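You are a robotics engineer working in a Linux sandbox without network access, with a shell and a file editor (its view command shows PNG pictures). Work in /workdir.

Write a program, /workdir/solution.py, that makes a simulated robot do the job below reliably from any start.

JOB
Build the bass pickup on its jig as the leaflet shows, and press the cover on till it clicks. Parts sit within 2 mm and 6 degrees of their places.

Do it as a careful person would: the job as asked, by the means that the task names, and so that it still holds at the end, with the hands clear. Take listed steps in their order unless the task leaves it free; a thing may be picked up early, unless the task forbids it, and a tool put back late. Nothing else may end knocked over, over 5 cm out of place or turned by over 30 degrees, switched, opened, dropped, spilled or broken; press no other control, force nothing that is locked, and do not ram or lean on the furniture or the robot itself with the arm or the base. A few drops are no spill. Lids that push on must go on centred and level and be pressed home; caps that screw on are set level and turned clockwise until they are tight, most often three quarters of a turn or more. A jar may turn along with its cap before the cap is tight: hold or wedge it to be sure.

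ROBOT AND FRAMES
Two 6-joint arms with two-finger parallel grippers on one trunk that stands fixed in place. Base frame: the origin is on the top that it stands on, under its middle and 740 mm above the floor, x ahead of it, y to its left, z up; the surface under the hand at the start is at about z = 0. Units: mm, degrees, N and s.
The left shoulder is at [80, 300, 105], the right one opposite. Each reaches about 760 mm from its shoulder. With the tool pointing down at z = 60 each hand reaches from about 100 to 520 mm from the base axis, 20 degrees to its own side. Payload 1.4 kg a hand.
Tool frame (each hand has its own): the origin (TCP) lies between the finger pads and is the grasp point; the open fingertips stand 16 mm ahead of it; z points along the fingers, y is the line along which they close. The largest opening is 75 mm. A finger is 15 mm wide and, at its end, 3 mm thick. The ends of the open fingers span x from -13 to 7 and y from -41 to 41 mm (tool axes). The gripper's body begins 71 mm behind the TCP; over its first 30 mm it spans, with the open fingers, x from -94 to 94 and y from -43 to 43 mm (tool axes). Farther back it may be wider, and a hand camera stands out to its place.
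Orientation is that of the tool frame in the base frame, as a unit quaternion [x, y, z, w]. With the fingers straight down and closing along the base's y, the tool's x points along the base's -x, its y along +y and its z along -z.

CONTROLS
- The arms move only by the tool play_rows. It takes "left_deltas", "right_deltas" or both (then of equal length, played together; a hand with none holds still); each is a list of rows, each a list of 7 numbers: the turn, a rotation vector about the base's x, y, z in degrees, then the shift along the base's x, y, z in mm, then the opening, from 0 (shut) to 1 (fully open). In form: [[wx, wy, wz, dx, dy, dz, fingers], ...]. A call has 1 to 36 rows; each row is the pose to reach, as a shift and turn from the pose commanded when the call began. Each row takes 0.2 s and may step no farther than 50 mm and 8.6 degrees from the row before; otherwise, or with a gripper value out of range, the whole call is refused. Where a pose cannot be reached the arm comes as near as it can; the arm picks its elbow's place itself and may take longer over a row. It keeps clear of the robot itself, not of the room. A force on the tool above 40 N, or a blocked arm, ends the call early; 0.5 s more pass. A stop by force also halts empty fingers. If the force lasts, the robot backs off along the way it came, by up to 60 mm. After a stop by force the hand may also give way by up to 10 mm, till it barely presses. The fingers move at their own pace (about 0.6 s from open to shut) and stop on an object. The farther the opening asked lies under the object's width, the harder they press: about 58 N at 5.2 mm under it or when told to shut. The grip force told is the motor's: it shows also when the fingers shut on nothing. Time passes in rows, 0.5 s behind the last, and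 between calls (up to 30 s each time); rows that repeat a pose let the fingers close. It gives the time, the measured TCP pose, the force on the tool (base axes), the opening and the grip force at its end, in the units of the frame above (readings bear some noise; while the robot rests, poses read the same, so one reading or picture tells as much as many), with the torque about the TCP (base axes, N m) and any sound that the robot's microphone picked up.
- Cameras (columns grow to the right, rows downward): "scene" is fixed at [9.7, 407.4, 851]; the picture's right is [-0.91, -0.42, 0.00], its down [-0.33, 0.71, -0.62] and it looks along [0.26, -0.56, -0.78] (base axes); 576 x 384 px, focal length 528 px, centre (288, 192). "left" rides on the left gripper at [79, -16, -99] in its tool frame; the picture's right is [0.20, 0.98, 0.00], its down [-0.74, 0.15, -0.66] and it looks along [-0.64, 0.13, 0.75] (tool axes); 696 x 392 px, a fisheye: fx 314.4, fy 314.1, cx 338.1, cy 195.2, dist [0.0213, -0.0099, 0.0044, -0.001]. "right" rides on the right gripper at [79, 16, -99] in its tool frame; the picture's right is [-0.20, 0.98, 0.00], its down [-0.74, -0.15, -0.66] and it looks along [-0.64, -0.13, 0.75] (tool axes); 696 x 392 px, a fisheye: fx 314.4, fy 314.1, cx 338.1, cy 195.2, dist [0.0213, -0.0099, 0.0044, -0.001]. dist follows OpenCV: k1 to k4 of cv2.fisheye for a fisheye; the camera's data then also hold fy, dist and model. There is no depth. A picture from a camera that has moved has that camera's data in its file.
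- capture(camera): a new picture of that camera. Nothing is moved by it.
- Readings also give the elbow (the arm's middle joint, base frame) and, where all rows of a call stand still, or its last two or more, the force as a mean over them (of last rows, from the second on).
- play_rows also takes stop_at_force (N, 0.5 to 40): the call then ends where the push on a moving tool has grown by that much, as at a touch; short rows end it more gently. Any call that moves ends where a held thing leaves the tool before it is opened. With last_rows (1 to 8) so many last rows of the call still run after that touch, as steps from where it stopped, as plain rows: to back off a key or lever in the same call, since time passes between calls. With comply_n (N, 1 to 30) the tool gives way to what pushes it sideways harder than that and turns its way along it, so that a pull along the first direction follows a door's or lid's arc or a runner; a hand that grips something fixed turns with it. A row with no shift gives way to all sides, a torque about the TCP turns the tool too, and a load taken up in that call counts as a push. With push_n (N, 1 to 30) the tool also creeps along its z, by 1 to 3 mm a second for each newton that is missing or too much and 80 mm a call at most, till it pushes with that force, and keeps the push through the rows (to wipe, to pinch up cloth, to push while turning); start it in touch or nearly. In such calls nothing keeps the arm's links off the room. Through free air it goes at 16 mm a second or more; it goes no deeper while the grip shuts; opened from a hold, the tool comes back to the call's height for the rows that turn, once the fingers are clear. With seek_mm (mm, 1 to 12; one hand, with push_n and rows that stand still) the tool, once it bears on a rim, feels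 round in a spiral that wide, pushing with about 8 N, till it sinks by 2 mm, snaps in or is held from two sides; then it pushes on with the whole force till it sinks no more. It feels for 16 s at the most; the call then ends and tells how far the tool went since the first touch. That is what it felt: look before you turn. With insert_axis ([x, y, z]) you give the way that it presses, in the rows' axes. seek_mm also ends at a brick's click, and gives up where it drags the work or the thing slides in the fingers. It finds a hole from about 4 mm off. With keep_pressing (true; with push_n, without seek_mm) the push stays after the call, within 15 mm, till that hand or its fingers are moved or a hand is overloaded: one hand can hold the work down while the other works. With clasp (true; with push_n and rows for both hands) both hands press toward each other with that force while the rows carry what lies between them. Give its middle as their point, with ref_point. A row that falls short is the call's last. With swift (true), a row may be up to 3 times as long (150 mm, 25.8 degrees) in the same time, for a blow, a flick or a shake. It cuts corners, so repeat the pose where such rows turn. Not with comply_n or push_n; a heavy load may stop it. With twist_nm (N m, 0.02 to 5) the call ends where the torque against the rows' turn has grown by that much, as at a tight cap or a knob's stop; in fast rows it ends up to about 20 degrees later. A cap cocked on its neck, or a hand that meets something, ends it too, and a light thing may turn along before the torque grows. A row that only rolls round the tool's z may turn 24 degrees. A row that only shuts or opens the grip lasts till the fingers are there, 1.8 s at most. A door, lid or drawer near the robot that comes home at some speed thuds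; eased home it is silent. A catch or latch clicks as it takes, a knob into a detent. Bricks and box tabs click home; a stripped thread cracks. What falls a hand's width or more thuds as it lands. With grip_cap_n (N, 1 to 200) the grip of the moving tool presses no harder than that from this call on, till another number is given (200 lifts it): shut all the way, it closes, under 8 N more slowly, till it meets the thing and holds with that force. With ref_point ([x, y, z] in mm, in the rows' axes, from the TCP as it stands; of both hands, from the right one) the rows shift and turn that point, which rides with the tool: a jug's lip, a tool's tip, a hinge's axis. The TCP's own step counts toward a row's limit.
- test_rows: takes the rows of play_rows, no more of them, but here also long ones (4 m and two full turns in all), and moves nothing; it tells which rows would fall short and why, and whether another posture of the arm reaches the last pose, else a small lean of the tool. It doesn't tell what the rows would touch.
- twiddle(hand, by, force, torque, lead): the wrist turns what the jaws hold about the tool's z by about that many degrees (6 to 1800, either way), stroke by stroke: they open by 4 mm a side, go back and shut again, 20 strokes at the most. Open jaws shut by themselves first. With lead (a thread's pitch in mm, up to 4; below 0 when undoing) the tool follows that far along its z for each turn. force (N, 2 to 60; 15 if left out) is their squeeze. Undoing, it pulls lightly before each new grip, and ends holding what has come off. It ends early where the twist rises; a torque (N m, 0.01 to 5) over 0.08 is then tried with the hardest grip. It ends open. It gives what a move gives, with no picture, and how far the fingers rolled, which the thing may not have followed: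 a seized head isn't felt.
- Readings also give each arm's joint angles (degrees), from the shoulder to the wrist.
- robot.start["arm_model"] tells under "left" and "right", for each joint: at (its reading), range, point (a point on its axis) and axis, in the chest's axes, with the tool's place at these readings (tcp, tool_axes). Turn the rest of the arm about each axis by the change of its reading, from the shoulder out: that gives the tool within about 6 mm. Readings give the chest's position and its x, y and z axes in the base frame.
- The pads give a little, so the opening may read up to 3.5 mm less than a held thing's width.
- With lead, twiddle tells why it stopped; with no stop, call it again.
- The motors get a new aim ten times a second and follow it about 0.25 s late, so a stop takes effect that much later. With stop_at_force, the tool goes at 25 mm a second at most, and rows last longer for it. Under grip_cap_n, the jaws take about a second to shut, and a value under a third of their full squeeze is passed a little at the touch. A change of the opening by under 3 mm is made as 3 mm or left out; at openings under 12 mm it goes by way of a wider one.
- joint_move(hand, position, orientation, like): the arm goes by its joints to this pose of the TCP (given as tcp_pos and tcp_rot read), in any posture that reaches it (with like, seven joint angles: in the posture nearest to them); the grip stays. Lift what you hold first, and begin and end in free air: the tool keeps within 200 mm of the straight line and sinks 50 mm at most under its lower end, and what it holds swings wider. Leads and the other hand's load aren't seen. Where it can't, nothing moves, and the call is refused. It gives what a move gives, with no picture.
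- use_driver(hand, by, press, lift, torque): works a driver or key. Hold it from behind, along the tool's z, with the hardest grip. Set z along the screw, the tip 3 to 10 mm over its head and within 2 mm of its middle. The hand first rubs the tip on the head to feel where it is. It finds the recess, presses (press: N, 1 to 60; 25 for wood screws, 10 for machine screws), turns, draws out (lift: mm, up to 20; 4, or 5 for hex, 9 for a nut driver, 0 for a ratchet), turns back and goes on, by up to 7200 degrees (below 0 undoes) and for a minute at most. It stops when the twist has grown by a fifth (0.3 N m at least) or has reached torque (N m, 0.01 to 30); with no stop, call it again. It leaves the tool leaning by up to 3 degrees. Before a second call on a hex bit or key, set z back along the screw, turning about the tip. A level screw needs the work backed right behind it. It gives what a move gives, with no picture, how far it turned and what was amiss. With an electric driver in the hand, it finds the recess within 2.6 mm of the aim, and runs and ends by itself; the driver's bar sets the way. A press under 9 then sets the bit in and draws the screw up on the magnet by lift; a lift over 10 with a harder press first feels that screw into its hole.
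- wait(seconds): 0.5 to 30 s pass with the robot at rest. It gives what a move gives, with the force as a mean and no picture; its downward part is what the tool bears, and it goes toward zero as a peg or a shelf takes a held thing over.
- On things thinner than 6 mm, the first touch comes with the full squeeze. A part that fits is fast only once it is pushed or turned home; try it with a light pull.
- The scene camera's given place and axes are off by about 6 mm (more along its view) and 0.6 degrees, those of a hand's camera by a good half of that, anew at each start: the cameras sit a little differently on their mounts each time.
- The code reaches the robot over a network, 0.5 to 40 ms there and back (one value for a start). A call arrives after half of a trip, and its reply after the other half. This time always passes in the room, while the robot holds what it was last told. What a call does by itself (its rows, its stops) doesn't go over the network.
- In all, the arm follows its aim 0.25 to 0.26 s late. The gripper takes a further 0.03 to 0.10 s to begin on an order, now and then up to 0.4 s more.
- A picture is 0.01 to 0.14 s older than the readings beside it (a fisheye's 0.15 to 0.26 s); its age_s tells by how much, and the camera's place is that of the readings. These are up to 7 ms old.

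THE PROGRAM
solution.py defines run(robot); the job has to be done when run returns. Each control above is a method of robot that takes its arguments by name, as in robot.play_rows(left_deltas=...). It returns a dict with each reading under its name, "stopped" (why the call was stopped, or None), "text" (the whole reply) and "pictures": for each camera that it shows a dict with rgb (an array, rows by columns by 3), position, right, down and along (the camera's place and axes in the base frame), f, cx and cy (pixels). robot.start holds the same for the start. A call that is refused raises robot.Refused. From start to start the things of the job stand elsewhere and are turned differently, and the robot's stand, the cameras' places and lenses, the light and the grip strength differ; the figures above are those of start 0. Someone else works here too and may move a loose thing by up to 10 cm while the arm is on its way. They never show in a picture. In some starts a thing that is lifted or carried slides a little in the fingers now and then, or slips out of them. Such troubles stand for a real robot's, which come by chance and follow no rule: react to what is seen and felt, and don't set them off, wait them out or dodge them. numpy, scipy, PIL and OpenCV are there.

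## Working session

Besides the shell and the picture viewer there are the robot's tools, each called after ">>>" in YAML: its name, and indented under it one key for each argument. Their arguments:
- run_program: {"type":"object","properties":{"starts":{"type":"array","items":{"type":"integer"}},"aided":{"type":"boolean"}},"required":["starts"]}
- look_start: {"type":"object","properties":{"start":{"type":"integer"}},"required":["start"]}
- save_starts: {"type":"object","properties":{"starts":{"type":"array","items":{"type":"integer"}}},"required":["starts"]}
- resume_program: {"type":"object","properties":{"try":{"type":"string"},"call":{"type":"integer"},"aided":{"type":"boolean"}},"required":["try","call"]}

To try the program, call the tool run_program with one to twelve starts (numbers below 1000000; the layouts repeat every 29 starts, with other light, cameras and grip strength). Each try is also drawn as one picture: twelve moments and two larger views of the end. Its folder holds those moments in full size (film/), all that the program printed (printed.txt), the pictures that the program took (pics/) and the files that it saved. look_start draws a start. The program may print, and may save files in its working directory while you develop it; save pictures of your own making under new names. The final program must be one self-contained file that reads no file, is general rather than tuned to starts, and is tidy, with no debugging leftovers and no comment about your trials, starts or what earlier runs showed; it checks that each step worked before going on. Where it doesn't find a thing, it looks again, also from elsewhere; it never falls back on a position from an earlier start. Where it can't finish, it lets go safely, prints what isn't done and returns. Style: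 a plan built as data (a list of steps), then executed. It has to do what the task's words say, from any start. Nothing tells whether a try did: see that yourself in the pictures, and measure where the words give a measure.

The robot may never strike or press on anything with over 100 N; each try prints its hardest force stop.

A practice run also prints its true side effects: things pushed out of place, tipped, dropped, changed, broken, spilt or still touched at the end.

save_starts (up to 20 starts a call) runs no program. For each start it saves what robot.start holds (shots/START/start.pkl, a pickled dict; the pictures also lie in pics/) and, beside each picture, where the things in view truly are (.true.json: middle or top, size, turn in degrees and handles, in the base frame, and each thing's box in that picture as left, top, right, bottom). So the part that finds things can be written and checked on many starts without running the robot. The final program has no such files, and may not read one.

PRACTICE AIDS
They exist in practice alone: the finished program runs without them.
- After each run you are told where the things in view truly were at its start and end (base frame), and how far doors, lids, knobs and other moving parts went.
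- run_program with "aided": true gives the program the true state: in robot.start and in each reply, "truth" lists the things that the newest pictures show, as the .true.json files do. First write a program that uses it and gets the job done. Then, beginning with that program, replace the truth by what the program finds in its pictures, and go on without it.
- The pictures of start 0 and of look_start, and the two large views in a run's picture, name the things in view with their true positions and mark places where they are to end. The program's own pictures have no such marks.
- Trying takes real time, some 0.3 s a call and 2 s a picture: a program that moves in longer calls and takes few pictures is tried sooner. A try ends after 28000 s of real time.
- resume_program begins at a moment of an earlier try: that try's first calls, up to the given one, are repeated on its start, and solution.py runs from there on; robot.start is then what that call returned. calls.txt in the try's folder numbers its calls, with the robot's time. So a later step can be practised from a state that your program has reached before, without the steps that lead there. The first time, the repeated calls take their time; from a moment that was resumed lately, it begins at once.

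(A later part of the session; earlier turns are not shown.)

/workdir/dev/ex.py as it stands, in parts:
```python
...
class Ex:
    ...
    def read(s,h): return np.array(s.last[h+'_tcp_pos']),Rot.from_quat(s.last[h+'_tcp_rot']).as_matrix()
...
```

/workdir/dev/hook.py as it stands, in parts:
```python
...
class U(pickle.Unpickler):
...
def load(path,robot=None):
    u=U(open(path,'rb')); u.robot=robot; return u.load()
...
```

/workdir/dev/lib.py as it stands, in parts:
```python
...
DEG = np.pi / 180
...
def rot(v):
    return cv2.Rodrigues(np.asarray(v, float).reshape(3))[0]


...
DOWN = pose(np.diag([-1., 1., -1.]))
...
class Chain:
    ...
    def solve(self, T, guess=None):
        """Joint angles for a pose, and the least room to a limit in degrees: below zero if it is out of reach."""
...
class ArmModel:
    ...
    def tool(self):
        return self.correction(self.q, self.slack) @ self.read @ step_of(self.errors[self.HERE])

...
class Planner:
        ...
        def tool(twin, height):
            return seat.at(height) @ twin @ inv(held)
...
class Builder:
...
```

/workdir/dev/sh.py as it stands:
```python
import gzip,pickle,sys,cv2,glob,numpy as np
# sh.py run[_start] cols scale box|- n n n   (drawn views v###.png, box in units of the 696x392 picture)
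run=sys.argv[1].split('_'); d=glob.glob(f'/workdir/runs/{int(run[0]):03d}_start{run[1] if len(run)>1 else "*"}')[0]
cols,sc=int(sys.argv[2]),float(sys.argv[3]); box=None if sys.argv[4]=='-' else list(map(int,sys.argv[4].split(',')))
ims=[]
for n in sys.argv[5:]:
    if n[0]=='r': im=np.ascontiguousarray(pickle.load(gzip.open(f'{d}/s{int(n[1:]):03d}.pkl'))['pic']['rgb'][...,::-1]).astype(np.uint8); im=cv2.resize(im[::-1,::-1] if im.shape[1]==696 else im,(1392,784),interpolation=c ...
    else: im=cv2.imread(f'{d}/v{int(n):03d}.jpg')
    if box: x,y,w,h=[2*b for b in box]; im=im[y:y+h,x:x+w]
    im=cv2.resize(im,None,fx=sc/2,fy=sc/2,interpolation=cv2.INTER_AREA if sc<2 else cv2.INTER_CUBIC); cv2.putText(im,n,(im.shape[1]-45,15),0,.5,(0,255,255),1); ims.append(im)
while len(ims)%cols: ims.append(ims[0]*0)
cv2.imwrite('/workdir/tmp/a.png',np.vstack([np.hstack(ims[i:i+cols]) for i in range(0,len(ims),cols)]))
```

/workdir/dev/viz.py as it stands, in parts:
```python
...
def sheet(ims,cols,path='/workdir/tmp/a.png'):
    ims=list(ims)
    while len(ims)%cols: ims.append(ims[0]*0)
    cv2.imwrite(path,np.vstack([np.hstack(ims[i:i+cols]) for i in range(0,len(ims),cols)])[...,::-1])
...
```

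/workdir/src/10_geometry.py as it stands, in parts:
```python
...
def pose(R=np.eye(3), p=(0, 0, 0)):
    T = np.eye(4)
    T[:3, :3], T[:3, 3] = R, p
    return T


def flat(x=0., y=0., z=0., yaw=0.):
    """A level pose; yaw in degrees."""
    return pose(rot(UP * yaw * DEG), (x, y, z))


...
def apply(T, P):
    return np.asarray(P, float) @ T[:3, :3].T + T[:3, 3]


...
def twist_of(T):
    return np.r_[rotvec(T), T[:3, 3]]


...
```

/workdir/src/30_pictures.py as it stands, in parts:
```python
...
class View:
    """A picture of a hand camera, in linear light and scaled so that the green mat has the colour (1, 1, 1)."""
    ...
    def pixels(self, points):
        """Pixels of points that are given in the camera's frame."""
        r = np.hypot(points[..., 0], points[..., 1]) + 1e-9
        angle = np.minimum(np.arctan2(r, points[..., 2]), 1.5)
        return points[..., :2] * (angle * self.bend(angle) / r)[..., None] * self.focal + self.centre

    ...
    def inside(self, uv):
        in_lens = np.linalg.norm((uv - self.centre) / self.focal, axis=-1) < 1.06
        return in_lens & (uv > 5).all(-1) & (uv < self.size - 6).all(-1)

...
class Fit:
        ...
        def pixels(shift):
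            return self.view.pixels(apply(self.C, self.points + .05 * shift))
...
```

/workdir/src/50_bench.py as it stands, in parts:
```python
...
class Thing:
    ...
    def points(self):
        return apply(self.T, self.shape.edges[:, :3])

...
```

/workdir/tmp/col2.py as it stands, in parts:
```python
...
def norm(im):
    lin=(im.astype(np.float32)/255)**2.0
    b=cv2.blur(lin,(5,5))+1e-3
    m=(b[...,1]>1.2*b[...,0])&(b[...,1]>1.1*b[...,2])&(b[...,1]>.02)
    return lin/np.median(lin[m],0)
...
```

```bash
cd /workdir; awk '$1<30 || $1>343' runs/013_start3/dev.txt | grep -v lower | cut -c1-170
```

```text
0 STEP 0 survey () t0
1   look l 0.3s co97 ba100 po78 po94 +cove@471,113,11 +bar@368,235,18 +pole@372,155,11 +pole@415,22,11
3   look l 0.4s ba86 ji96 st100 ba95 po88 +jig@336,52,10 +stan@318,237,2 +base@224,23,-1 +pole@238,142,11
5   look l 0.3s ba86 ji96 st98 ba95 po70 po81 +pole@113,-17,11
7   look l 0.3s co90 ba71 ji96 st100 ba94 po91 po94
9   look l 0.4s co99 po94 ji96 ba96 po81 co100 +coil@174,-170,6
11   look l 0.4s co99 ba73 po91 ji95 st100 ba79 po71 co100 co100 po88 +coil@389,-146,6 +pole@434,-48,11
13   look l 0.4s co99 ba81 po84 po94 ji96 st100 co100 po85 ra100 +rack@290,-139,8
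15   look l 0.2s co97 ba100 po75 po94 ji97 st100
17   look l 0.1s 
19   look l 0.5s 
21   look l 0.2s co89 ba73 po91 st100
23   look r 0.3s co100 po91 po97 po88 po94 +pole@447,-107,11 +pole@476,-194,11 +pole@521,-93,11
25   look r 0.1s ji98 ba97 co100 ra100
27   look r 0.1s ji96 po94 co100 ra100
29   look r 0.1s ji93 po94 co100 co100 ra100
349   look r 0.2s ji92 ra100 po77 po54!
349 PRINT Trying again: the pole piece isn't where it was.
349 RECOVER
351   look r 0.5s co99 po91 +pole@523,-93,11
351 TAKE pole piece [113. -17.  11.] t1 right r288 grip [ 0.  0. 30.] [ 0.  0. 42.] 22.5
353   look r 0.2s co96 po90
353 PRINT Trying again: the pole piece isn't where it was.
353 RECOVER
355   look r 0.4s co25! po78
355 TAKE pole piece [507. -99.  11.] t0 right r490 grip [ 0.  0. 30.] [  0.   0. -60.] 22.5
357   look r 0.8s co99 po88
368   look r 0.8s po80 po78 +pole@781,-73,5t90 -pole@529,-89,11
368 PRINT Trying again: the pole piece isn't where it was.
368 RECOVER
371   look r 0.5s po19!
371 TAKE pole piece [ 476. -194.   11.] t0 right r429 grip [ 0.  0. 30.] [  0.   0. -11.] 22.5
373   look r 0.7s po87 po73 +pole@506,-99,11 -pole@781,-73,5t90
382   look r 0.3s po84 po72
386   look r 0.5s po51! po84 +pole@806,-115,5t90
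386   held w 8.0 [ 1.3 -0.3  1.5 -0.1 -0.4 -0.2]
386 PUT pole piece on coil
388   look r 0.6s co99 ji17? st54! co99 co96 po72 +pole@493,-91,11 -pole@500,-104,11
394   look r 0.3s co99 ji92 ba64 co97 co97
408   look r 0.4s co97 ji97 st96 co100 co100 -pole@496,-91,11
408   SEATED True 0.95 [ 0.1  0.1 -1.  -0.1  0.1 -0. ] [([343.0, 40.0, 34.0], 57.0, 0)]
408 STEP 12 fit ('pole piece 7',) tNone
408 PRINT Trying again: no hand gets at the pole piece.
408 RECOVER
410   look r 0.6s co100 ji95 co100 ra100
412   look r 0.6s ji85 ba89 co98 co98 ra100 po97 +pole@114,-17,11
412 TAKE pole piece [114. -17.  11.] t0 right r288 grip [ 0.  0. 30.] [ 0.  0. 74.] 22.5
414   look r 0.6s ji64 ba93 co100 co100 ra98 po97
424   look r 0.7s co83 ji95 ba74 co100 co100 ra100 po78
428   look r 0.6s ji84 ba97 co99 co100 ra100 *po100 po79 +pole@303,-12,13t90
428   held w 8.0 [-0.  -0.1  1.2  3.2 -1.2  1.5]
428 PUT pole piece on coil
431   look r 0.2s ji96 ba92 co99 co100 ra100 *po93 po84
435   look r 0.3s co100 ji97 ba84 co100 co100 ra99 *po93 po41!
457   look r 0.2s ji97 ba97 co100 co100 ra100 po84
457   SEATED True 0.91 [-0.  -0.1 -0.7  0.1 -0.  -0. ] [([343.0, 59.0, 34.0], -48.0, 0)]
457 STEP 13 fit ('pole piece 8',) tNone
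457 PRINT Trying again: no hand gets at the pole piece.
457 RECOVER
459   look r 0.7s ji86 ba95 co96 co100 ra100 po71 +pole@310,-7,24t90
459 TAKE pole piece [310.  -7.  24.] t90 right r385 grip [-13.   0.   1.] [  -0. -130.   -0.] 22.5
462   look r 0.7s co100 ji37? co100 co75 ra100 po78 +pole@581,-135,5t90 -pole@310,-7,24t90
462 PRINT Trying again: the pole piece isn't where it was.
462 RECOVER
464   look r 0.2s ji88 ba93 co100 co100
464 TAKE pole piece [ 581. -135.    5.] t90 right r546 grip [-13.  -0.  21.] [-76.  -0. 163.] 16.5
467   look r 0.2s ji90 ba93 co100 co100 ra100 po56
475   HEARD None STOP stopped in row 2 (right hand): the force on the tool passed its limit at 44 N (the readings are from after the stop); the commanded pose is now the 
475 PRINT Trying again: the right arm stopped (stopped in row 2 (right hand): the force on the tool passed its limit at 44 N (the readings are from after the stop); the c
475 RECOVER
477   look r 0.2s po41!
477 TAKE pole piece [ 580. -135.    5.] t90 right r545 grip [-13.  -0.  21.] [-76.  -0. 163.] 22.5
479   look r 0.4s  -pole@580,-135,5t90
479 PRINT Trying again: the pole piece isn't where it was.
479 RECOVER
481   look r 0.4s 
483   look r 0.6s ra100
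485   look r 0.6s co99 ji92 st97 ba85 co100 co100 ra100 po72 +pole@498,-102,11
485 TAKE pole piece [ 498. -102.   11.] t0 right r481 grip [ 0.  0. 30.] [ 0.  0. 51.] 22.5
487   look r 0.8s ji86 st90 ba59 co100 co100 po70 +pole@733,-38,5t90 -pole@498,-102,11
487 PRINT Trying again: the pole piece isn't where it was.
487 RECOVER
489   look r 0.2s co91
489 PRINT Trying again: no hand gets at the pole piece.
489 RECOVER
491   look r 0.7s co100 po77 +pole@504,-98,11
491 TAKE pole piece [504. -98.  11.] t0 right r487 grip [ 0.  0. 30.] [ 0.  0. 66.] 22.5
493   look r 0.9s  -pole@504,-98,11
493 PRINT Trying again: the pole piece isn't where it was.
493 RECOVER
495   look r 0.7s co99
497   look r 0.7s ra100
499   look r 0.7s co95 ji99 ba73 co100 ra100
501   look r 0.6s co100 ji94 st98 ba89 co100 co100 ra100 po78 +pole@498,-102,11
501 TAKE pole piece [ 498. -102.   11.] t0 right r481 grip [ 0.  0. 30.] [  0.   0. 124.] 22.5
503   look r 0.7s ji85 st92 ba65 co100 co100 -pole@498,-102,11
503 PRINT Trying again: the pole piece isn't where it was.
503 RECOVER
505   look r 0.7s co91 po71 +pole@503,-99,11
506 PRINT Stopped, as it didn't work in several attempts. Not done: put in pole piece 8; set the cover on; press the cover till it clicks; take the hands clear.
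506 END 612 s real
```

```bash
cd /workdir; grep HEARD runs/013_start3/dev.txt; awk '$1>=335 && $1<=357' runs/013_start3/dev.txt | grep look; python3 dev/sh.py 13 3 .9 - 338 349 351 353 357 368 428 464 467
```

```text
475   HEARD None STOP stopped in row 2 (right hand): the force on the tool passed its limit at 44 N (the readings are from after the stop); the commanded pose is now the measured one [np.float64(1.2), np.float64(0.9)]
336   look r 0.2s ji88 st93 ba91 co100 co100 po78 po79
338   look r 0.2s co100 ji100 ra99 po90
349   look r 0.2s ji92 ra100 po77 po54!
351   look r 0.5s co99 po91 +pole@523,-93,11
353   look r 0.2s co96 po90
355   look r 0.4s co25! po78
357   look r 0.8s co99 po88
```

View /workdir/tmp/a.png

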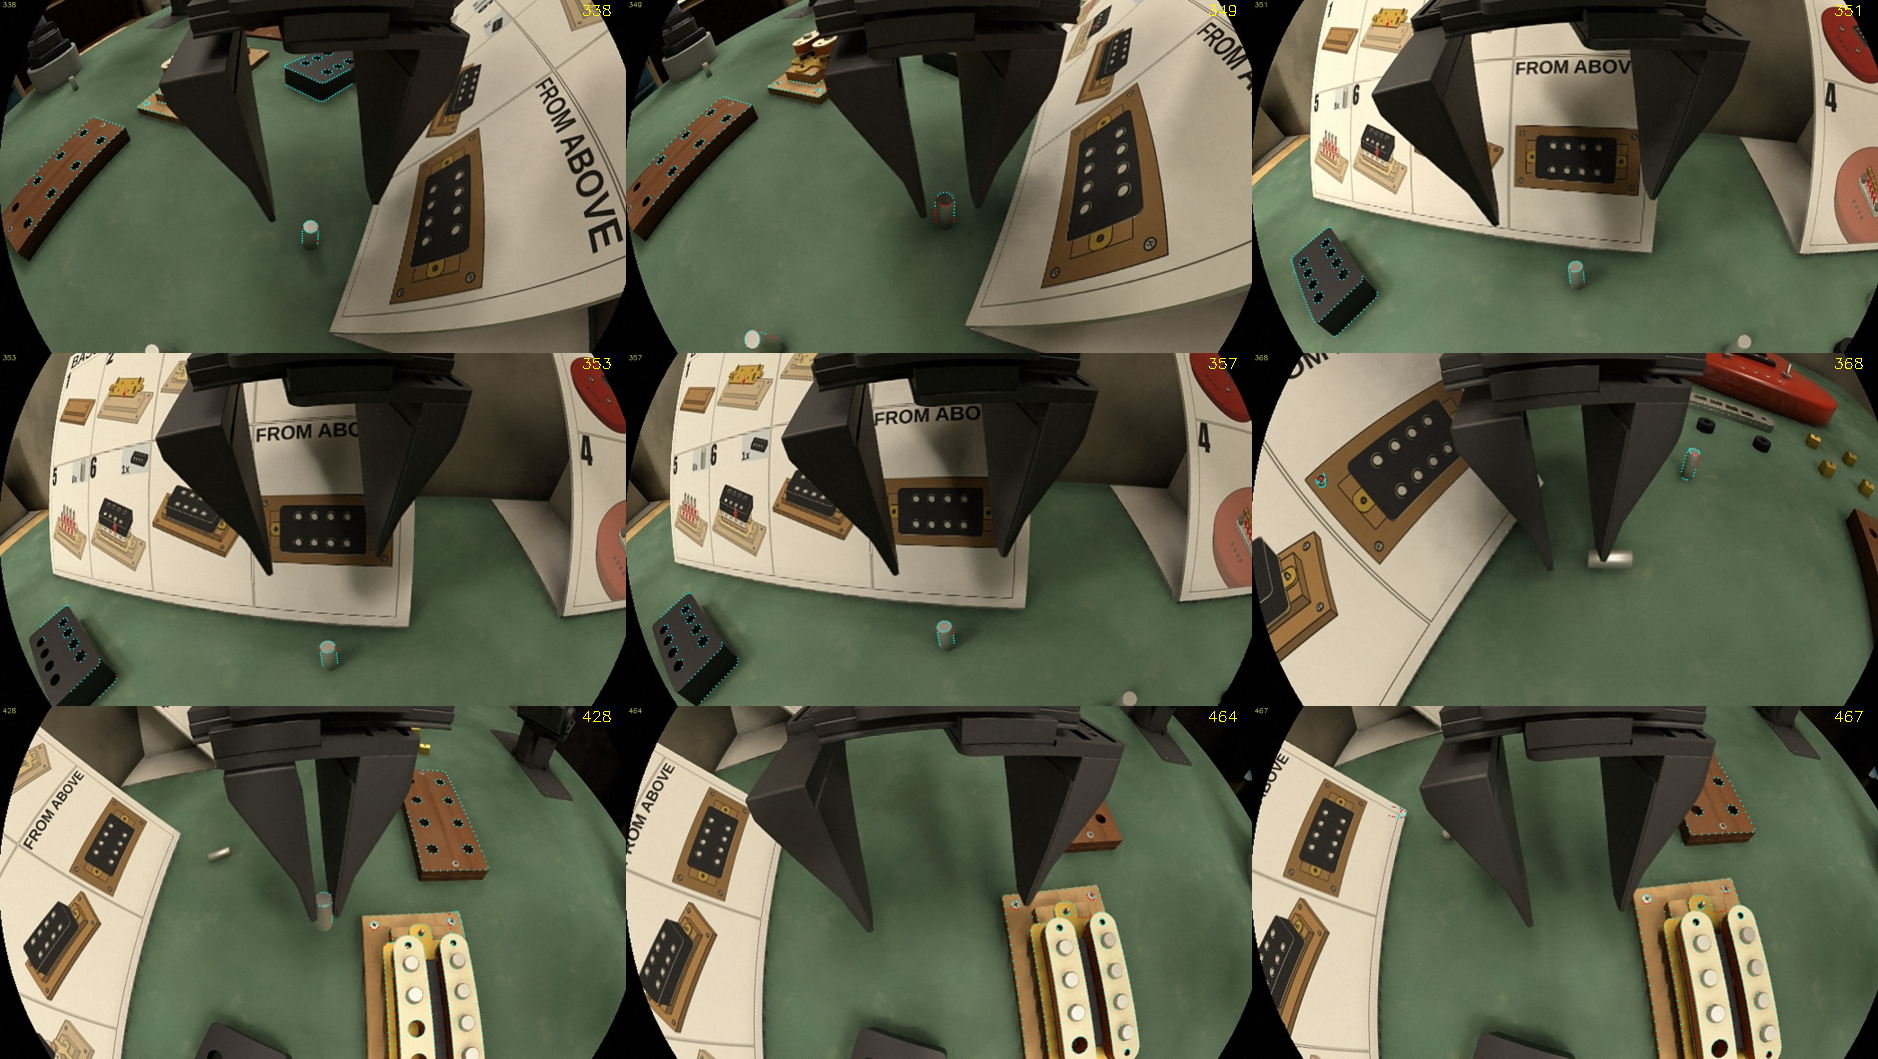

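```bash
cd /workdir; python3 - <<'E'
import pickle,numpy as np
L=pickle.load(open('runs/013_start3/log.pkl','rb'))
for i in (337,348,350,352,354,356,358,359,365,465,466,474,475):
    n,kw,r=L[i-1]
    if n=='capture': continue
    rows=kw['right_deltas']; print(i,len(rows),np.round(rows[-1]),r['right_tcp_pos'],r['right_joint angles'],[l[:300] for l in r['text'].split('\n') if not l.startswith(('left','right','chest','time'))])
E
```

```text
337 21 [  -6.   -5.   78.  172. -122.  -13.    1.] [520.8, -89.6, 70.6] [30.4, 53.7, 0.0, 39.5, 81.5, 92.6, -91.3] []
348 2 [-0.  0. -0.  0. -1. -0.  0.] [516.5, -87.8, 41.1] [30.6, 54.3, 0.0, 44.9, 77.8, 92.0, -93.6] []
350 18 [  19.   -3. -101.   -6.   -7.   55.    1.] [513.8, -93.4, 95.9] [24.6, 57.6, 0.0, 24.6, 82.5, 91.0, 2.7] []
352 19 [ -10.    9.   55. -401.   91.  -21.    1.] [533.1, -88.8, 95.5] [23.9, 61.5, 0.0, 17.4, 82.0, 90.5, 3.9] []
354 33 [ 1. -0. -0. -1. -9. 23.  1.] [528.2, -91.6, 82.8] [23.9, 64.7, 0.0, 13.8, 85.1, 90.6, 3.9] []
356 26 [   9.    2. -135.  401.  -83.  -26.    1.] [527.8, -92.0, 92.2] [23.8, 62.1, 0.0, 16.8, 83.8, 90.5, 4.3] []
358 10 [  9.  11. -63.  -5.   5. -36.   0.] [513.9, -90.6, 56.8] [20.4, 56.6, 0.0, 36.3, 80.1, 90.6, 64.6] []
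359 3 [ 1.  0. -9.  6.  5. -7.  0.] [520.2, -87.5, 46.3] [20.2, 56.2, 0.0, 39.5, 77.5, 90.7, 73.9] []
365 2 [ -2.   6.   0. -17.  -6. -12.   0.] [528.6, -79.7, 33.5] [21.0, 63.9, 0.0, 27.6, 83.0, 91.7, 76.5] []
465 36 [  13.  -42.  -71.  270. -118.  -18.    1.] [407.2, 1.7, 85.9] [32.7, 25.6, 0.0, 86.4, 55.2, 80.5, 117.7] []
466 2 [  0.  -0.   0.  -0.   0. -16.   1.] [406.7, 2.0, 72.0] [32.8, 25.9, 0.0, 89.2, 51.8, 80.5, 117.6] []
474 2 [ 1. -2. -1. 10. -4. -9.  0.] [551.3, -120.5, 34.3] [26.5, 39.6, 0.0, 76.7, 34.2, 120.0, 40.8] []
475 2 [ 1. -2. -1. 10. -4. -8.  0.] [537.1, -120.6, 33.6] [26.7, 39.0, 0.0, 76.7, 37.9, 118.3, 40.1] ['stops so far: 1, the hardest at 44 N', 'stopped in row 2 (right hand): the force on the tool passed its limit at 44 N (the readings are from after the stop); the commanded pose is now the measured one']
```

```bash
cd /workdir; cat > tmp/a.py <<'E'
import sys,gzip,io; sys.path.insert(0,'dev')
from hook import *
def state(run,n):
    s=pickle.load(gzip.open(f'runs/{run}/s{n:03d}.pkl')); u=U(io.BytesIO(s['state'])); u.robot=None; return s,u.load()
L=pickle.load(open('runs/013_start3/log.pkl','rb'))
for n in (351,464):
  s,d=state('013_start3',n); h=d['hands'][1]; print(h.chain.limits.T/DEG,h.chain.at/DEG, h.q/DEG,h.aim[:3,3],h.read[:3,3],L[n-2][2]['time'],L[n][2]['time'])
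  q=h.q
  for row in L[n][1]['right_deltas'][:22]:
    T=pose(rot(np.array(row[:3])*DEG)@h.aim[:3,:3],h.aim[:3,3]+row[3:6]); q,room=h.chain.solve(T,q); print(T[:3,3].round(),(q/DEG).round(),round(room))
E
python3 tmp/a.py; cat tmp/reach.py | head -20
```

```text
[[-148.  -88.    2.  -88.    2. -118.]
 [ 173.  118.  175.   88.  178.  118.]] [ 0.42 26.48 73.77 81.43 89.62  0.36] [24.54 57.26 25.25 82.09 90.9   2.66] [501.66 -95.24  93.74] [513.8 -93.4  95.9] 426.1 428.1
[514. -93.  96.] [25. 57. 25. 82. 91.  3.] 6
[488. -88.  95.] [26. 47. 44. 74. 91.  3.] 14
[463. -83.  95.] [28. 41. 54. 71. 91.  3.] 17
[438. -77.  94.] [31. 37. 62. 68. 91.  3.] 20
[412. -72.  93.] [33. 32. 69. 67. 91.  3.] 21
[386. -66.  93.] [36. 29. 75. 66. 91.  3.] 22
[361. -61.  92.] [39. 26. 80. 65. 91.  3.] 23
[335. -55.  92.] [42. 23. 84. 64. 91.  3.] 24
[310. -49.  91.] [45. 20. 87. 64. 91.  3.] 24
[284. -44.  91.] [49. 18. 91. 64. 91.  3.] 24
[258. -38.  90.] [53. 16. 93. 64. 91.  3.] 24
[232. -32.  90.] [57. 15. 95. 65. 91.  3.] 23
[206. -27.  90.] [62. 14. 96. 65. 91.  3.] 23
[180. -21.  89.] [67. 13. 97. 66. 91.  3.] 22
[154. -15.  89.] [72. 13. 97. 66. 91.  3.] 22
[128. -10.  89.] [77. 14. 97. 67. 91.  3.] 21
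[101.  -4.  89.] [82. 15. 96. 68. 91.  3.] 20
[101.  -4.  73.] [82. 15. 99. 64. 91.  3.] 24
[101.  -4.  73.] [82. 15. 99. 64. 91.  3.] 24
[[-148.  -88.    2.  -88.    2. -118.]
 [ 173.  118.  175.   88.  178.  118.]] [ 0.42 26.48 73.77 81.43 89.62  0.36] [ 32.94  25.19  87.03  54.44  80.49 117.34] [294.42  -8.23  93.93] [406.    2.9  86.2] 572.4 574.0
[301.  -8.  94.] [50. 32. 70. 76. 91.  8.] 12
[308.  -7.  93.] [48. 33. 69. 76. 89. 14.] 12
[314.  -6.  93.] [46. 34. 68. 76. 88. 20.] 12
[321.  -6.  93.] [44. 34. 68. 75. 87. 26.] 13
[327.  -5.  92.] [43. 34. 68. 75. 86. 32.] 13
[334.  -4.  92.] [41. 34. 68. 74. 85. 38.] 14
[340.  -4.  91.] [40. 34. 69. 73. 84. 45.] 15
[347.  -3.  91.] [38. 33. 70. 72. 83. 51.] 16
[353.  -2.  91.] [37. 33. 72. 70. 82. 58.] 18
[360.  -2.  90.] [36. 32. 73. 69. 81. 65.] 19
[367.  -1.  90.] [35. 31. 75. 67. 81. 72.] 21
[373.  -0.  90.] [34. 30. 77. 65. 80. 79.] 23
[380.   0.  89.] [34. 29. 79. 63. 80. 86.] 25
[386.   1.  89.] [33. 28. 81. 61. 80. 94.] 24
[393.   2.  89.] [ 33.  27.  83.  59.  80. 101.] 17
[399.   2.  88.] [ 33.  26.  85.  57.  80. 109.] 9
[406.   3.  88.] [ 33.  25.  87.  55.  80. 117.] 1
[415.  -4.  88.] [ 32.  27.  84.  56.  82. 113.] 5
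[424. -12.  88.] [ 31.  28.  81.  58.  84. 108.] 10
[433. -19.  88.] [ 31.  29.  79.  59.  87. 104.] 14
[442. -26.  88.] [ 30.  31.  76.  60.  89. 100.] 18
[451. -33.  88.] [29. 32. 74. 61. 91. 96.] 22
import sys,time,pickle; sys.path[:0]=['/workdir/dev','tmp']
from viz import *; from t import truth
start=pickle.load(open('shots/3/start.pkl','rb')); C={s:Chain(start,s) for s in('left','right')}; c=C['left']
for z in (17,40,60,80,110,140):
    out=[]
    for pitch in (30,15,0,-5,-10,-20,-30,-40):
        ok=[r for r in range(50,700,6) if c.solve(flat(60+r,300,z)@pose(rot((0,pitch*DEG,0)))@DOWN)[1]>1]
        out.append(f'{pitch}:{ok[0]}-{ok[-1]}' if ok else f'{pitch}:-')
    print(z,' '.join(out))
for s in range(29):
    for t in truth(s):
        if t['name'] in('brass base plate','alnico bar','wound coil','pickup cover'):
            r,side=min((np.linalg.norm(t['centre'][:2]-C[k].foot[:2]),k) for k in C)
            if r>435 or r<140: print(s,t['name'],int(r),'off radial',int(abs((t['yaw']-C[side].bearing(np.array(t['centre']))+90)%180-90)),end=' | ')
```

```bash
cd /workdir; python3 - <<'E'
import pickle,numpy as np
L=pickle.load(open('runs/013_start3/log.pkl','rb'))
base={l.split(':')[0] for l in L[1][2]['text'].split('\n')}
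for i,(n,kw,r) in enumerate(L):
    x=[l[:330] for l in r['text'].split('\n') if l.split(':')[0] not in base and 'mean force' not in l and 'joints allow' not in l and l!='taken']
    if x: print(i+1,x)
print(L[351][2]['text'][-500:])
E
python3 tmp/reach.py
```

```text
28 ["right hand out of reach, approached as far as the arm can: row 8 (row 8: the arm would meet the robot's body; short by 9.0 mm and 3.0 degrees)"]
352 ['right hand out of reach, approached as far as the arm can: row 1 (row 1: joint 4 at its end (1 is at the shoulder); short by 6.0 mm and 1.0 degrees)']
354 ['right hand out of reach, approached as far as the arm can: row 1 (row 1: joint 4 at its end (1 is at the shoulder); short by 30.0 mm and 4.0 degrees)']
356 ["right hand out of reach, approached as far as the arm can: row 1 (row 1: the arm can't take that pose from this posture; short by 30.0 mm and 4.0 degrees)"]
364 ['right hand out of reach, approached as far as the arm can: row 1 (row 1: joint 4 at its end (1 is at the shoulder); short by 21.0 mm and 6.0 degrees)']
365 ['right hand out of reach, approached as far as the arm can: row 1 (row 1: joint 4 at its end (1 is at the shoulder); short by 9.0 mm and 3.0 degrees)']
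366 ['right hand out of reach, approached as far as the arm can: row 1 (row 1: joint 4 at its end (1 is at the shoulder); short by 3.0 mm and 2.0 degrees)']
369 ['right hand out of reach, approached as far as the arm can: row 5 (row 5: joint 4 at its end (1 is at the shoulder); short by 7.0 mm and 3.0 degrees)']
370 ['right hand out of reach, approached as far as the arm can: row 1 (row 1: joint 4 at its end (1 is at the shoulder); short by 1.0 mm and 3.0 degrees)']
387 ['right hand out of reach, approached as far as the arm can: row 25 (row 25: joint 4 at its end (1 is at the shoulder); short by 7.0 mm and 3.0 degrees)']
411 ['right hand out of reach, approached as far as the arm can: row 13 (row 13: joint 6 at its end (1 is at the shoulder); short by 23.0 mm and 1.0 degrees)']
413 ['right hand out of reach, approached as far as the arm can: row 1 (row 1: joint 6 at its end (1 is at the shoulder); short by 15.0 mm and 7.0 degrees)']
429 ['right hand out of reach, approached as far as the arm can: row 1 (row 1: joint 6 at its end (1 is at the shoulder); short by 9.0 mm and 5.0 degrees)']
430 ['right hand out of reach, approached as far as the arm can: row 1 (row 1: joint 6 at its end (1 is at the shoulder); short by 13.0 mm and 8.0 degrees)']
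458 ['right hand out of reach, approached as far as the arm can: row 1 (row 1: joint 6 at its end (1 is at the shoulder); short by 10.0 mm and 6.0 degrees)']
460 ['right hand out of reach, approached as far as the arm can: row 1 (row 1: joint 6 at its end (1 is at the shoulder); short by 4.0 mm and 8.0 degrees)']
463 ['right hand out of reach, approached as far as the arm can: row 6 (row 6: joint 6 at its end (1 is at the shoulder); short by 3.0 mm and 5.0 degrees)']
465 ['right hand out of reach, approached as far as the arm can: row 1 (row 1: joint 6 at its end (1 is at the shoulder); short by 6.0 mm and 8.0 degrees)']
475 ['stops so far: 1, the hardest at 44 N', 'stopped in row 2 (right hand): the force on the tool passed its limit at 44 N (the readings are from after the stop); the commanded pose is now the measured one']
476 ['stops so far: 1, the hardest at 44 N']
478 ['stops so far: 1, the hardest at 44 N']
480 ['stops so far: 1, the hardest at 44 N']
482 ['stops so far: 1, the hardest at 44 N']
484 ['stops so far: 1, the hardest at 44 N']
486 ['stops so far: 1, the hardest at 44 N']
488 ['stops so far: 1, the hardest at 44 N']
490 ['stops so far: 1, the hardest at 44 N']
492 ['stops so far: 1, the hardest at 44 N']
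494 ['stops so far: 1, the hardest at 44 N']
496 ['stops so far: 1, the hardest at 44 N']
498 ['stops so far: 1, the hardest at 44 N']
500 ['stops so far: 1, the hardest at 44 N']
502 ['stops so far: 1, the hardest at 44 N']
504 ['stops so far: 1, the hardest at 44 N']
506 ['stops so far: 1, the hardest at 44 N']
2, -0.5]
right_torque: [0.14, -0.42, 0.01]
right_grip_width: 47.7
right_gripper_force: 0.1
right_joint angles: [23.9, 61.5, 0.0, 17.4, 82.0, 90.5, 3.9]
right_elbow: [290.0, -197.8, 231.0]
right hand out of reach, approached as far as the arm can: row 1 (row 1: joint 4 at its end (1 is at the shoulder); short by 6.0 mm and 1.0 degrees)
right joints allow a turn about the tool's z of: [110.0, -120.0]
chest position: [0.1, -0.0, 105.0]
chest axes: [[1.0, 0.0, 0.0], [0.0, 1.0, 0.0], [0.0, 0.0, 1.0]]
17 30:50-290 15:50-380 0:50-464 -5:50-488 -10:50-506 -20:50-554 -30:56-596 -40:104-638
40 30:50-266 15:50-362 0:50-452 -5:50-476 -10:50-500 -20:50-542 -30:50-590 -40:92-632
60 30:50-236 15:50-344 0:50-440 -5:50-464 -10:50-494 -20:50-536 -30:50-584 -40:80-626
80 30:50-200 15:50-320 0:50-422 -5:50-452 -10:50-482 -20:50-524 -30:50-572 -40:62-620
110 30:- 15:68-266 0:50-398 -5:50-428 -10:50-464 -20:50-512 -30:50-560 -40:50-608
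140 30:- 15:- 0:92-356 -5:80-398 -10:74-434 -20:62-494 -30:50-542 -40:50-590
0 wound coil 133 off radial 34 | 0 pickup cover 443 off radial 56 | 2 wound coil 475 off radial 44 | 3 pickup cover 441 off radial 84 | 4 pickup cover 453 off radial 9 | 5 pickup cover 475 off radial 24 | 6 pickup cover 439 off radial 3 | 9 wound coil 456 off radial 1 | 11 wound coil 436 off radial 2 | 14 wound coil 504 off radial 63 | 18 pickup cover 470 off radial 33 | 21 wound coil 436 off radial 69 | 22 wound coil 493 off radial 42 | 23 wound coil 447 off radial 14 | 24 wound coil 493 off radial 17 | 25 wound coil 139 off radial 57 | 
```

```bash
cd /workdir; cat > dev/st.py <<'E'
import sys,gzip,io,glob; sys.path.insert(0,'/workdir/dev')
from hook import *
def rdir(run):
    run=str(run).split('_'); return glob.glob(f'/workdir/runs/{int(run[0]):03d}_start{run[1] if len(run)>1 else "*"}')[0]
def state(run,n):
    """the builder as it was before the look at call n, and that shot"""
    s=pickle.load(gzip.open(f'{rdir(run)}/s{n:03d}.pkl')); u=U(io.BytesIO(s['state'])); u.robot=None
    b=Builder.__new__(Builder); b.__dict__.update(u.load()); s['hand']=next(h for h in b.hands if h.side==s['side'])
    class R:
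        def capture(self,camera): return {'pictures':{camera:s['pic']}}
    b.robot=R(); return b,s
def calls(run): return pickle.load(open(rdir(run)+'/log.pkl','rb'))
E
cat > tmp/a.py <<'E'
import sys; sys.path.insert(0,'dev')
from st import *
b,s=state(13,349)
for h in b.hands:
    c=h.chain; print(h.side,c.foot,c.points.round(),c.limits.T/DEG)
    for r in (440,470,500,520):
        q,room=c.solve(flat(c.foot[0]+r,c.foot[1],40)@DOWN); print(r,(q/DEG).round(),room)
    print(h.errors[:6],h.errors[6:12]/DEG,h.tool[:3,3],h.read[:3,3],h.tool[:3,2],h.read[:3,2])
E
python3 tmp/a.py
```

```text
left [ 60.1 300.    0. ] [[ 60. 300.  64.]
 [ 80. 300. 105.]
 [194. 299. 343.]
 [446. 298. 351.]
 [483. 297. 275.]
 [442. 297. 242.]] [[-148.  -88.    2.  -88.    2. -118.]
 [ 173.  118.  175.   88.  178.  118.]]
440 [-0. 54. 46. 80. 90. -0.] 7.558357253611507
470 [-0. 70. 15. 95. 90. -0.] -90.0
500 [-0. 74.  8. 98. 90. -0.] -90.0
520 [-0. 75.  8. 97. 90. -0.] -90.0
[ 0.   -0.01 -0.   -3.99  0.55  1.98] [ 0.1   0.52 -0.15 -2.8   0.59 -0.5 ] [216.41 390.02 121.57] [211.3 382.1 121.5] [ 0.  0. -1.] [-0.04 -0.03 -1.  ]
right [  60.1 -300.     0. ] [[  60. -300.   64.]
 [  80. -300.  105.]
 [ 198. -299.  341.]
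 [ 450. -297.  357.]
 [ 487. -297.  282.]
 [ 446. -297.  248.]] [[-148.  -88.    2.  -88.    2. -118.]
 [ 173.  118.  175.   88.  178.  118.]]
440 [-0. 54. 46. 80. 90. -0.] 7.544376991552198
470 [-0. 60. 35. 85. 90. -0.] -90.0
500 [-0. 76.  5. 99. 90. -0.] -90.0
520 [-0. 76.  5. 98. 90. -0.] -90.0
[-0.   -0.01 -0.   19.12 -2.7  -2.88] [-0.34 -0.09 -0.07  2.11 -2.3  -0.19] [522.79 -92.07  35.7 ] [516.5 -87.8  41.1] [ 0.01  0.   -1.  ] [ 0.06 -0.   -1.  ]
```

```bash
cd /workdir; cat > tmp/a.py <<'E'
import sys; sys.path.insert(0,'dev')
from st import *
b,s=state(13,505)
for h in b.hands:
    M=np.array([twist_of(inv(h.mounts[0])@m) for m in h.mounts]); M-=np.median(M,0)
    print(h.side,np.linalg.norm(M[:,3:],axis=1).round(1),(np.linalg.norm(M[:,:3],axis=1)/DEG).round(2))
ims=[]
for n in (371,373,382,386,388,394,428,431,485,487,491,493,501,503,505):
    b,s=state(13,n); h=s['hand']; v=View(s['pic']); T=flat(506.5,-100,0,21)@LYING
    c=v.pixels(apply(inv(h.camera),(506.5,-100,4.75)))
    if not v.inside(c): continue
    x,y=np.clip(c*4-100,0,(696*4-200,392*4-200)).astype(int)
    im=cv2.resize(s['pic']['rgb'].astype(np.uint8),None,fx=4,fy=4,interpolation=cv2.INTER_CUBIC)[y:y+200,x:x+200][::-1,::-1].copy(); cv2.putText(im,str(n),(3,15),0,.5,(255,255,0))
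    cl=cv2.resize(PAL[v.colours],None,fx=4,fy=4,interpolation=0)[y:y+200,x:x+200][::-1,::-1]
    ims.append(np.hstack([im,cl]))
sheet(ims,4)
E
python3 tmp/a.py
```

```text
left [0.4 0.3 0.4 0.5 0.4 0.2 0.1 0.5 0.7 0.7 0.4 0.5 0.5 0.2 0.6 0.6 0.5 0.3 0.4 0.6 0.3 0.6 0.4 0.7 0.2 0.3 0.2 0.3 0.3 0.3 0.3 0.4 0.3 0.2 0.4 0.4 0.4 0.4 0.3 0.1 0.4 0.3
 0.4] [0.09 0.11 0.01 0.05 0.06 0.02 0.12 0.11 0.14 0.1  0.11 0.06 0.07 0.09 0.09 0.12 0.05 0.02 0.13 0.15 0.05 0.09 0.03 0.11 0.1  0.15 0.13 0.15 0.05 0.12 0.12 0.11 0.04
 0.08 0.06 0.02 0.02 0.12 0.08 0.08 0.08 0.08 0.06]
right [0.5 0.4 0.6 0.9 0.8 0.6 0.3 0.6 1.  1.3 1.2 0.7 1.  0.7 0.4 0.4 0.4 1.  1.1 0.9 0.3 0.4 0.4 0.9 0.9 1.1 0.3 0.4 0.2 0.4 0.3 0.4 0.9 1.1 0.4 0.4 0.2 0.8 1.3 0.9 1.1 0.6
 1.2 0.4 0.8 0.2 0.6 1.5 1.7 1.  1.5 1.8 1.1 1.6 1.6 1.1 1.5 1.6 0.5 1.  0.7 1.  0.3 0.7 0.3 0.5 0.9 0.2 1.6 1.  0.2 0.8] [0.15 0.11 0.08 0.1  0.08 0.07 0.12 0.06 0.12 0.05 0.09 0.1  0.13 0.1  0.09 0.06 0.1  0.05 0.1  0.12 0.11 0.1  0.12 0.05 0.09 0.07 0.11 0.08 0.09 0.05 0.12 0.1  0.12
 0.13 0.13 0.09 0.16 0.11 0.17 0.11 0.02 0.08 0.08 0.05 0.14 0.05 0.09 0.12 0.09 0.08 0.1  0.1  0.17 0.14 0.18 0.11 0.15 0.12 0.07 0.07 0.08 0.16 0.08 0.13 0.07 0.04
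 0.04 0.12 0.12 0.1  0.07 0.09]
```

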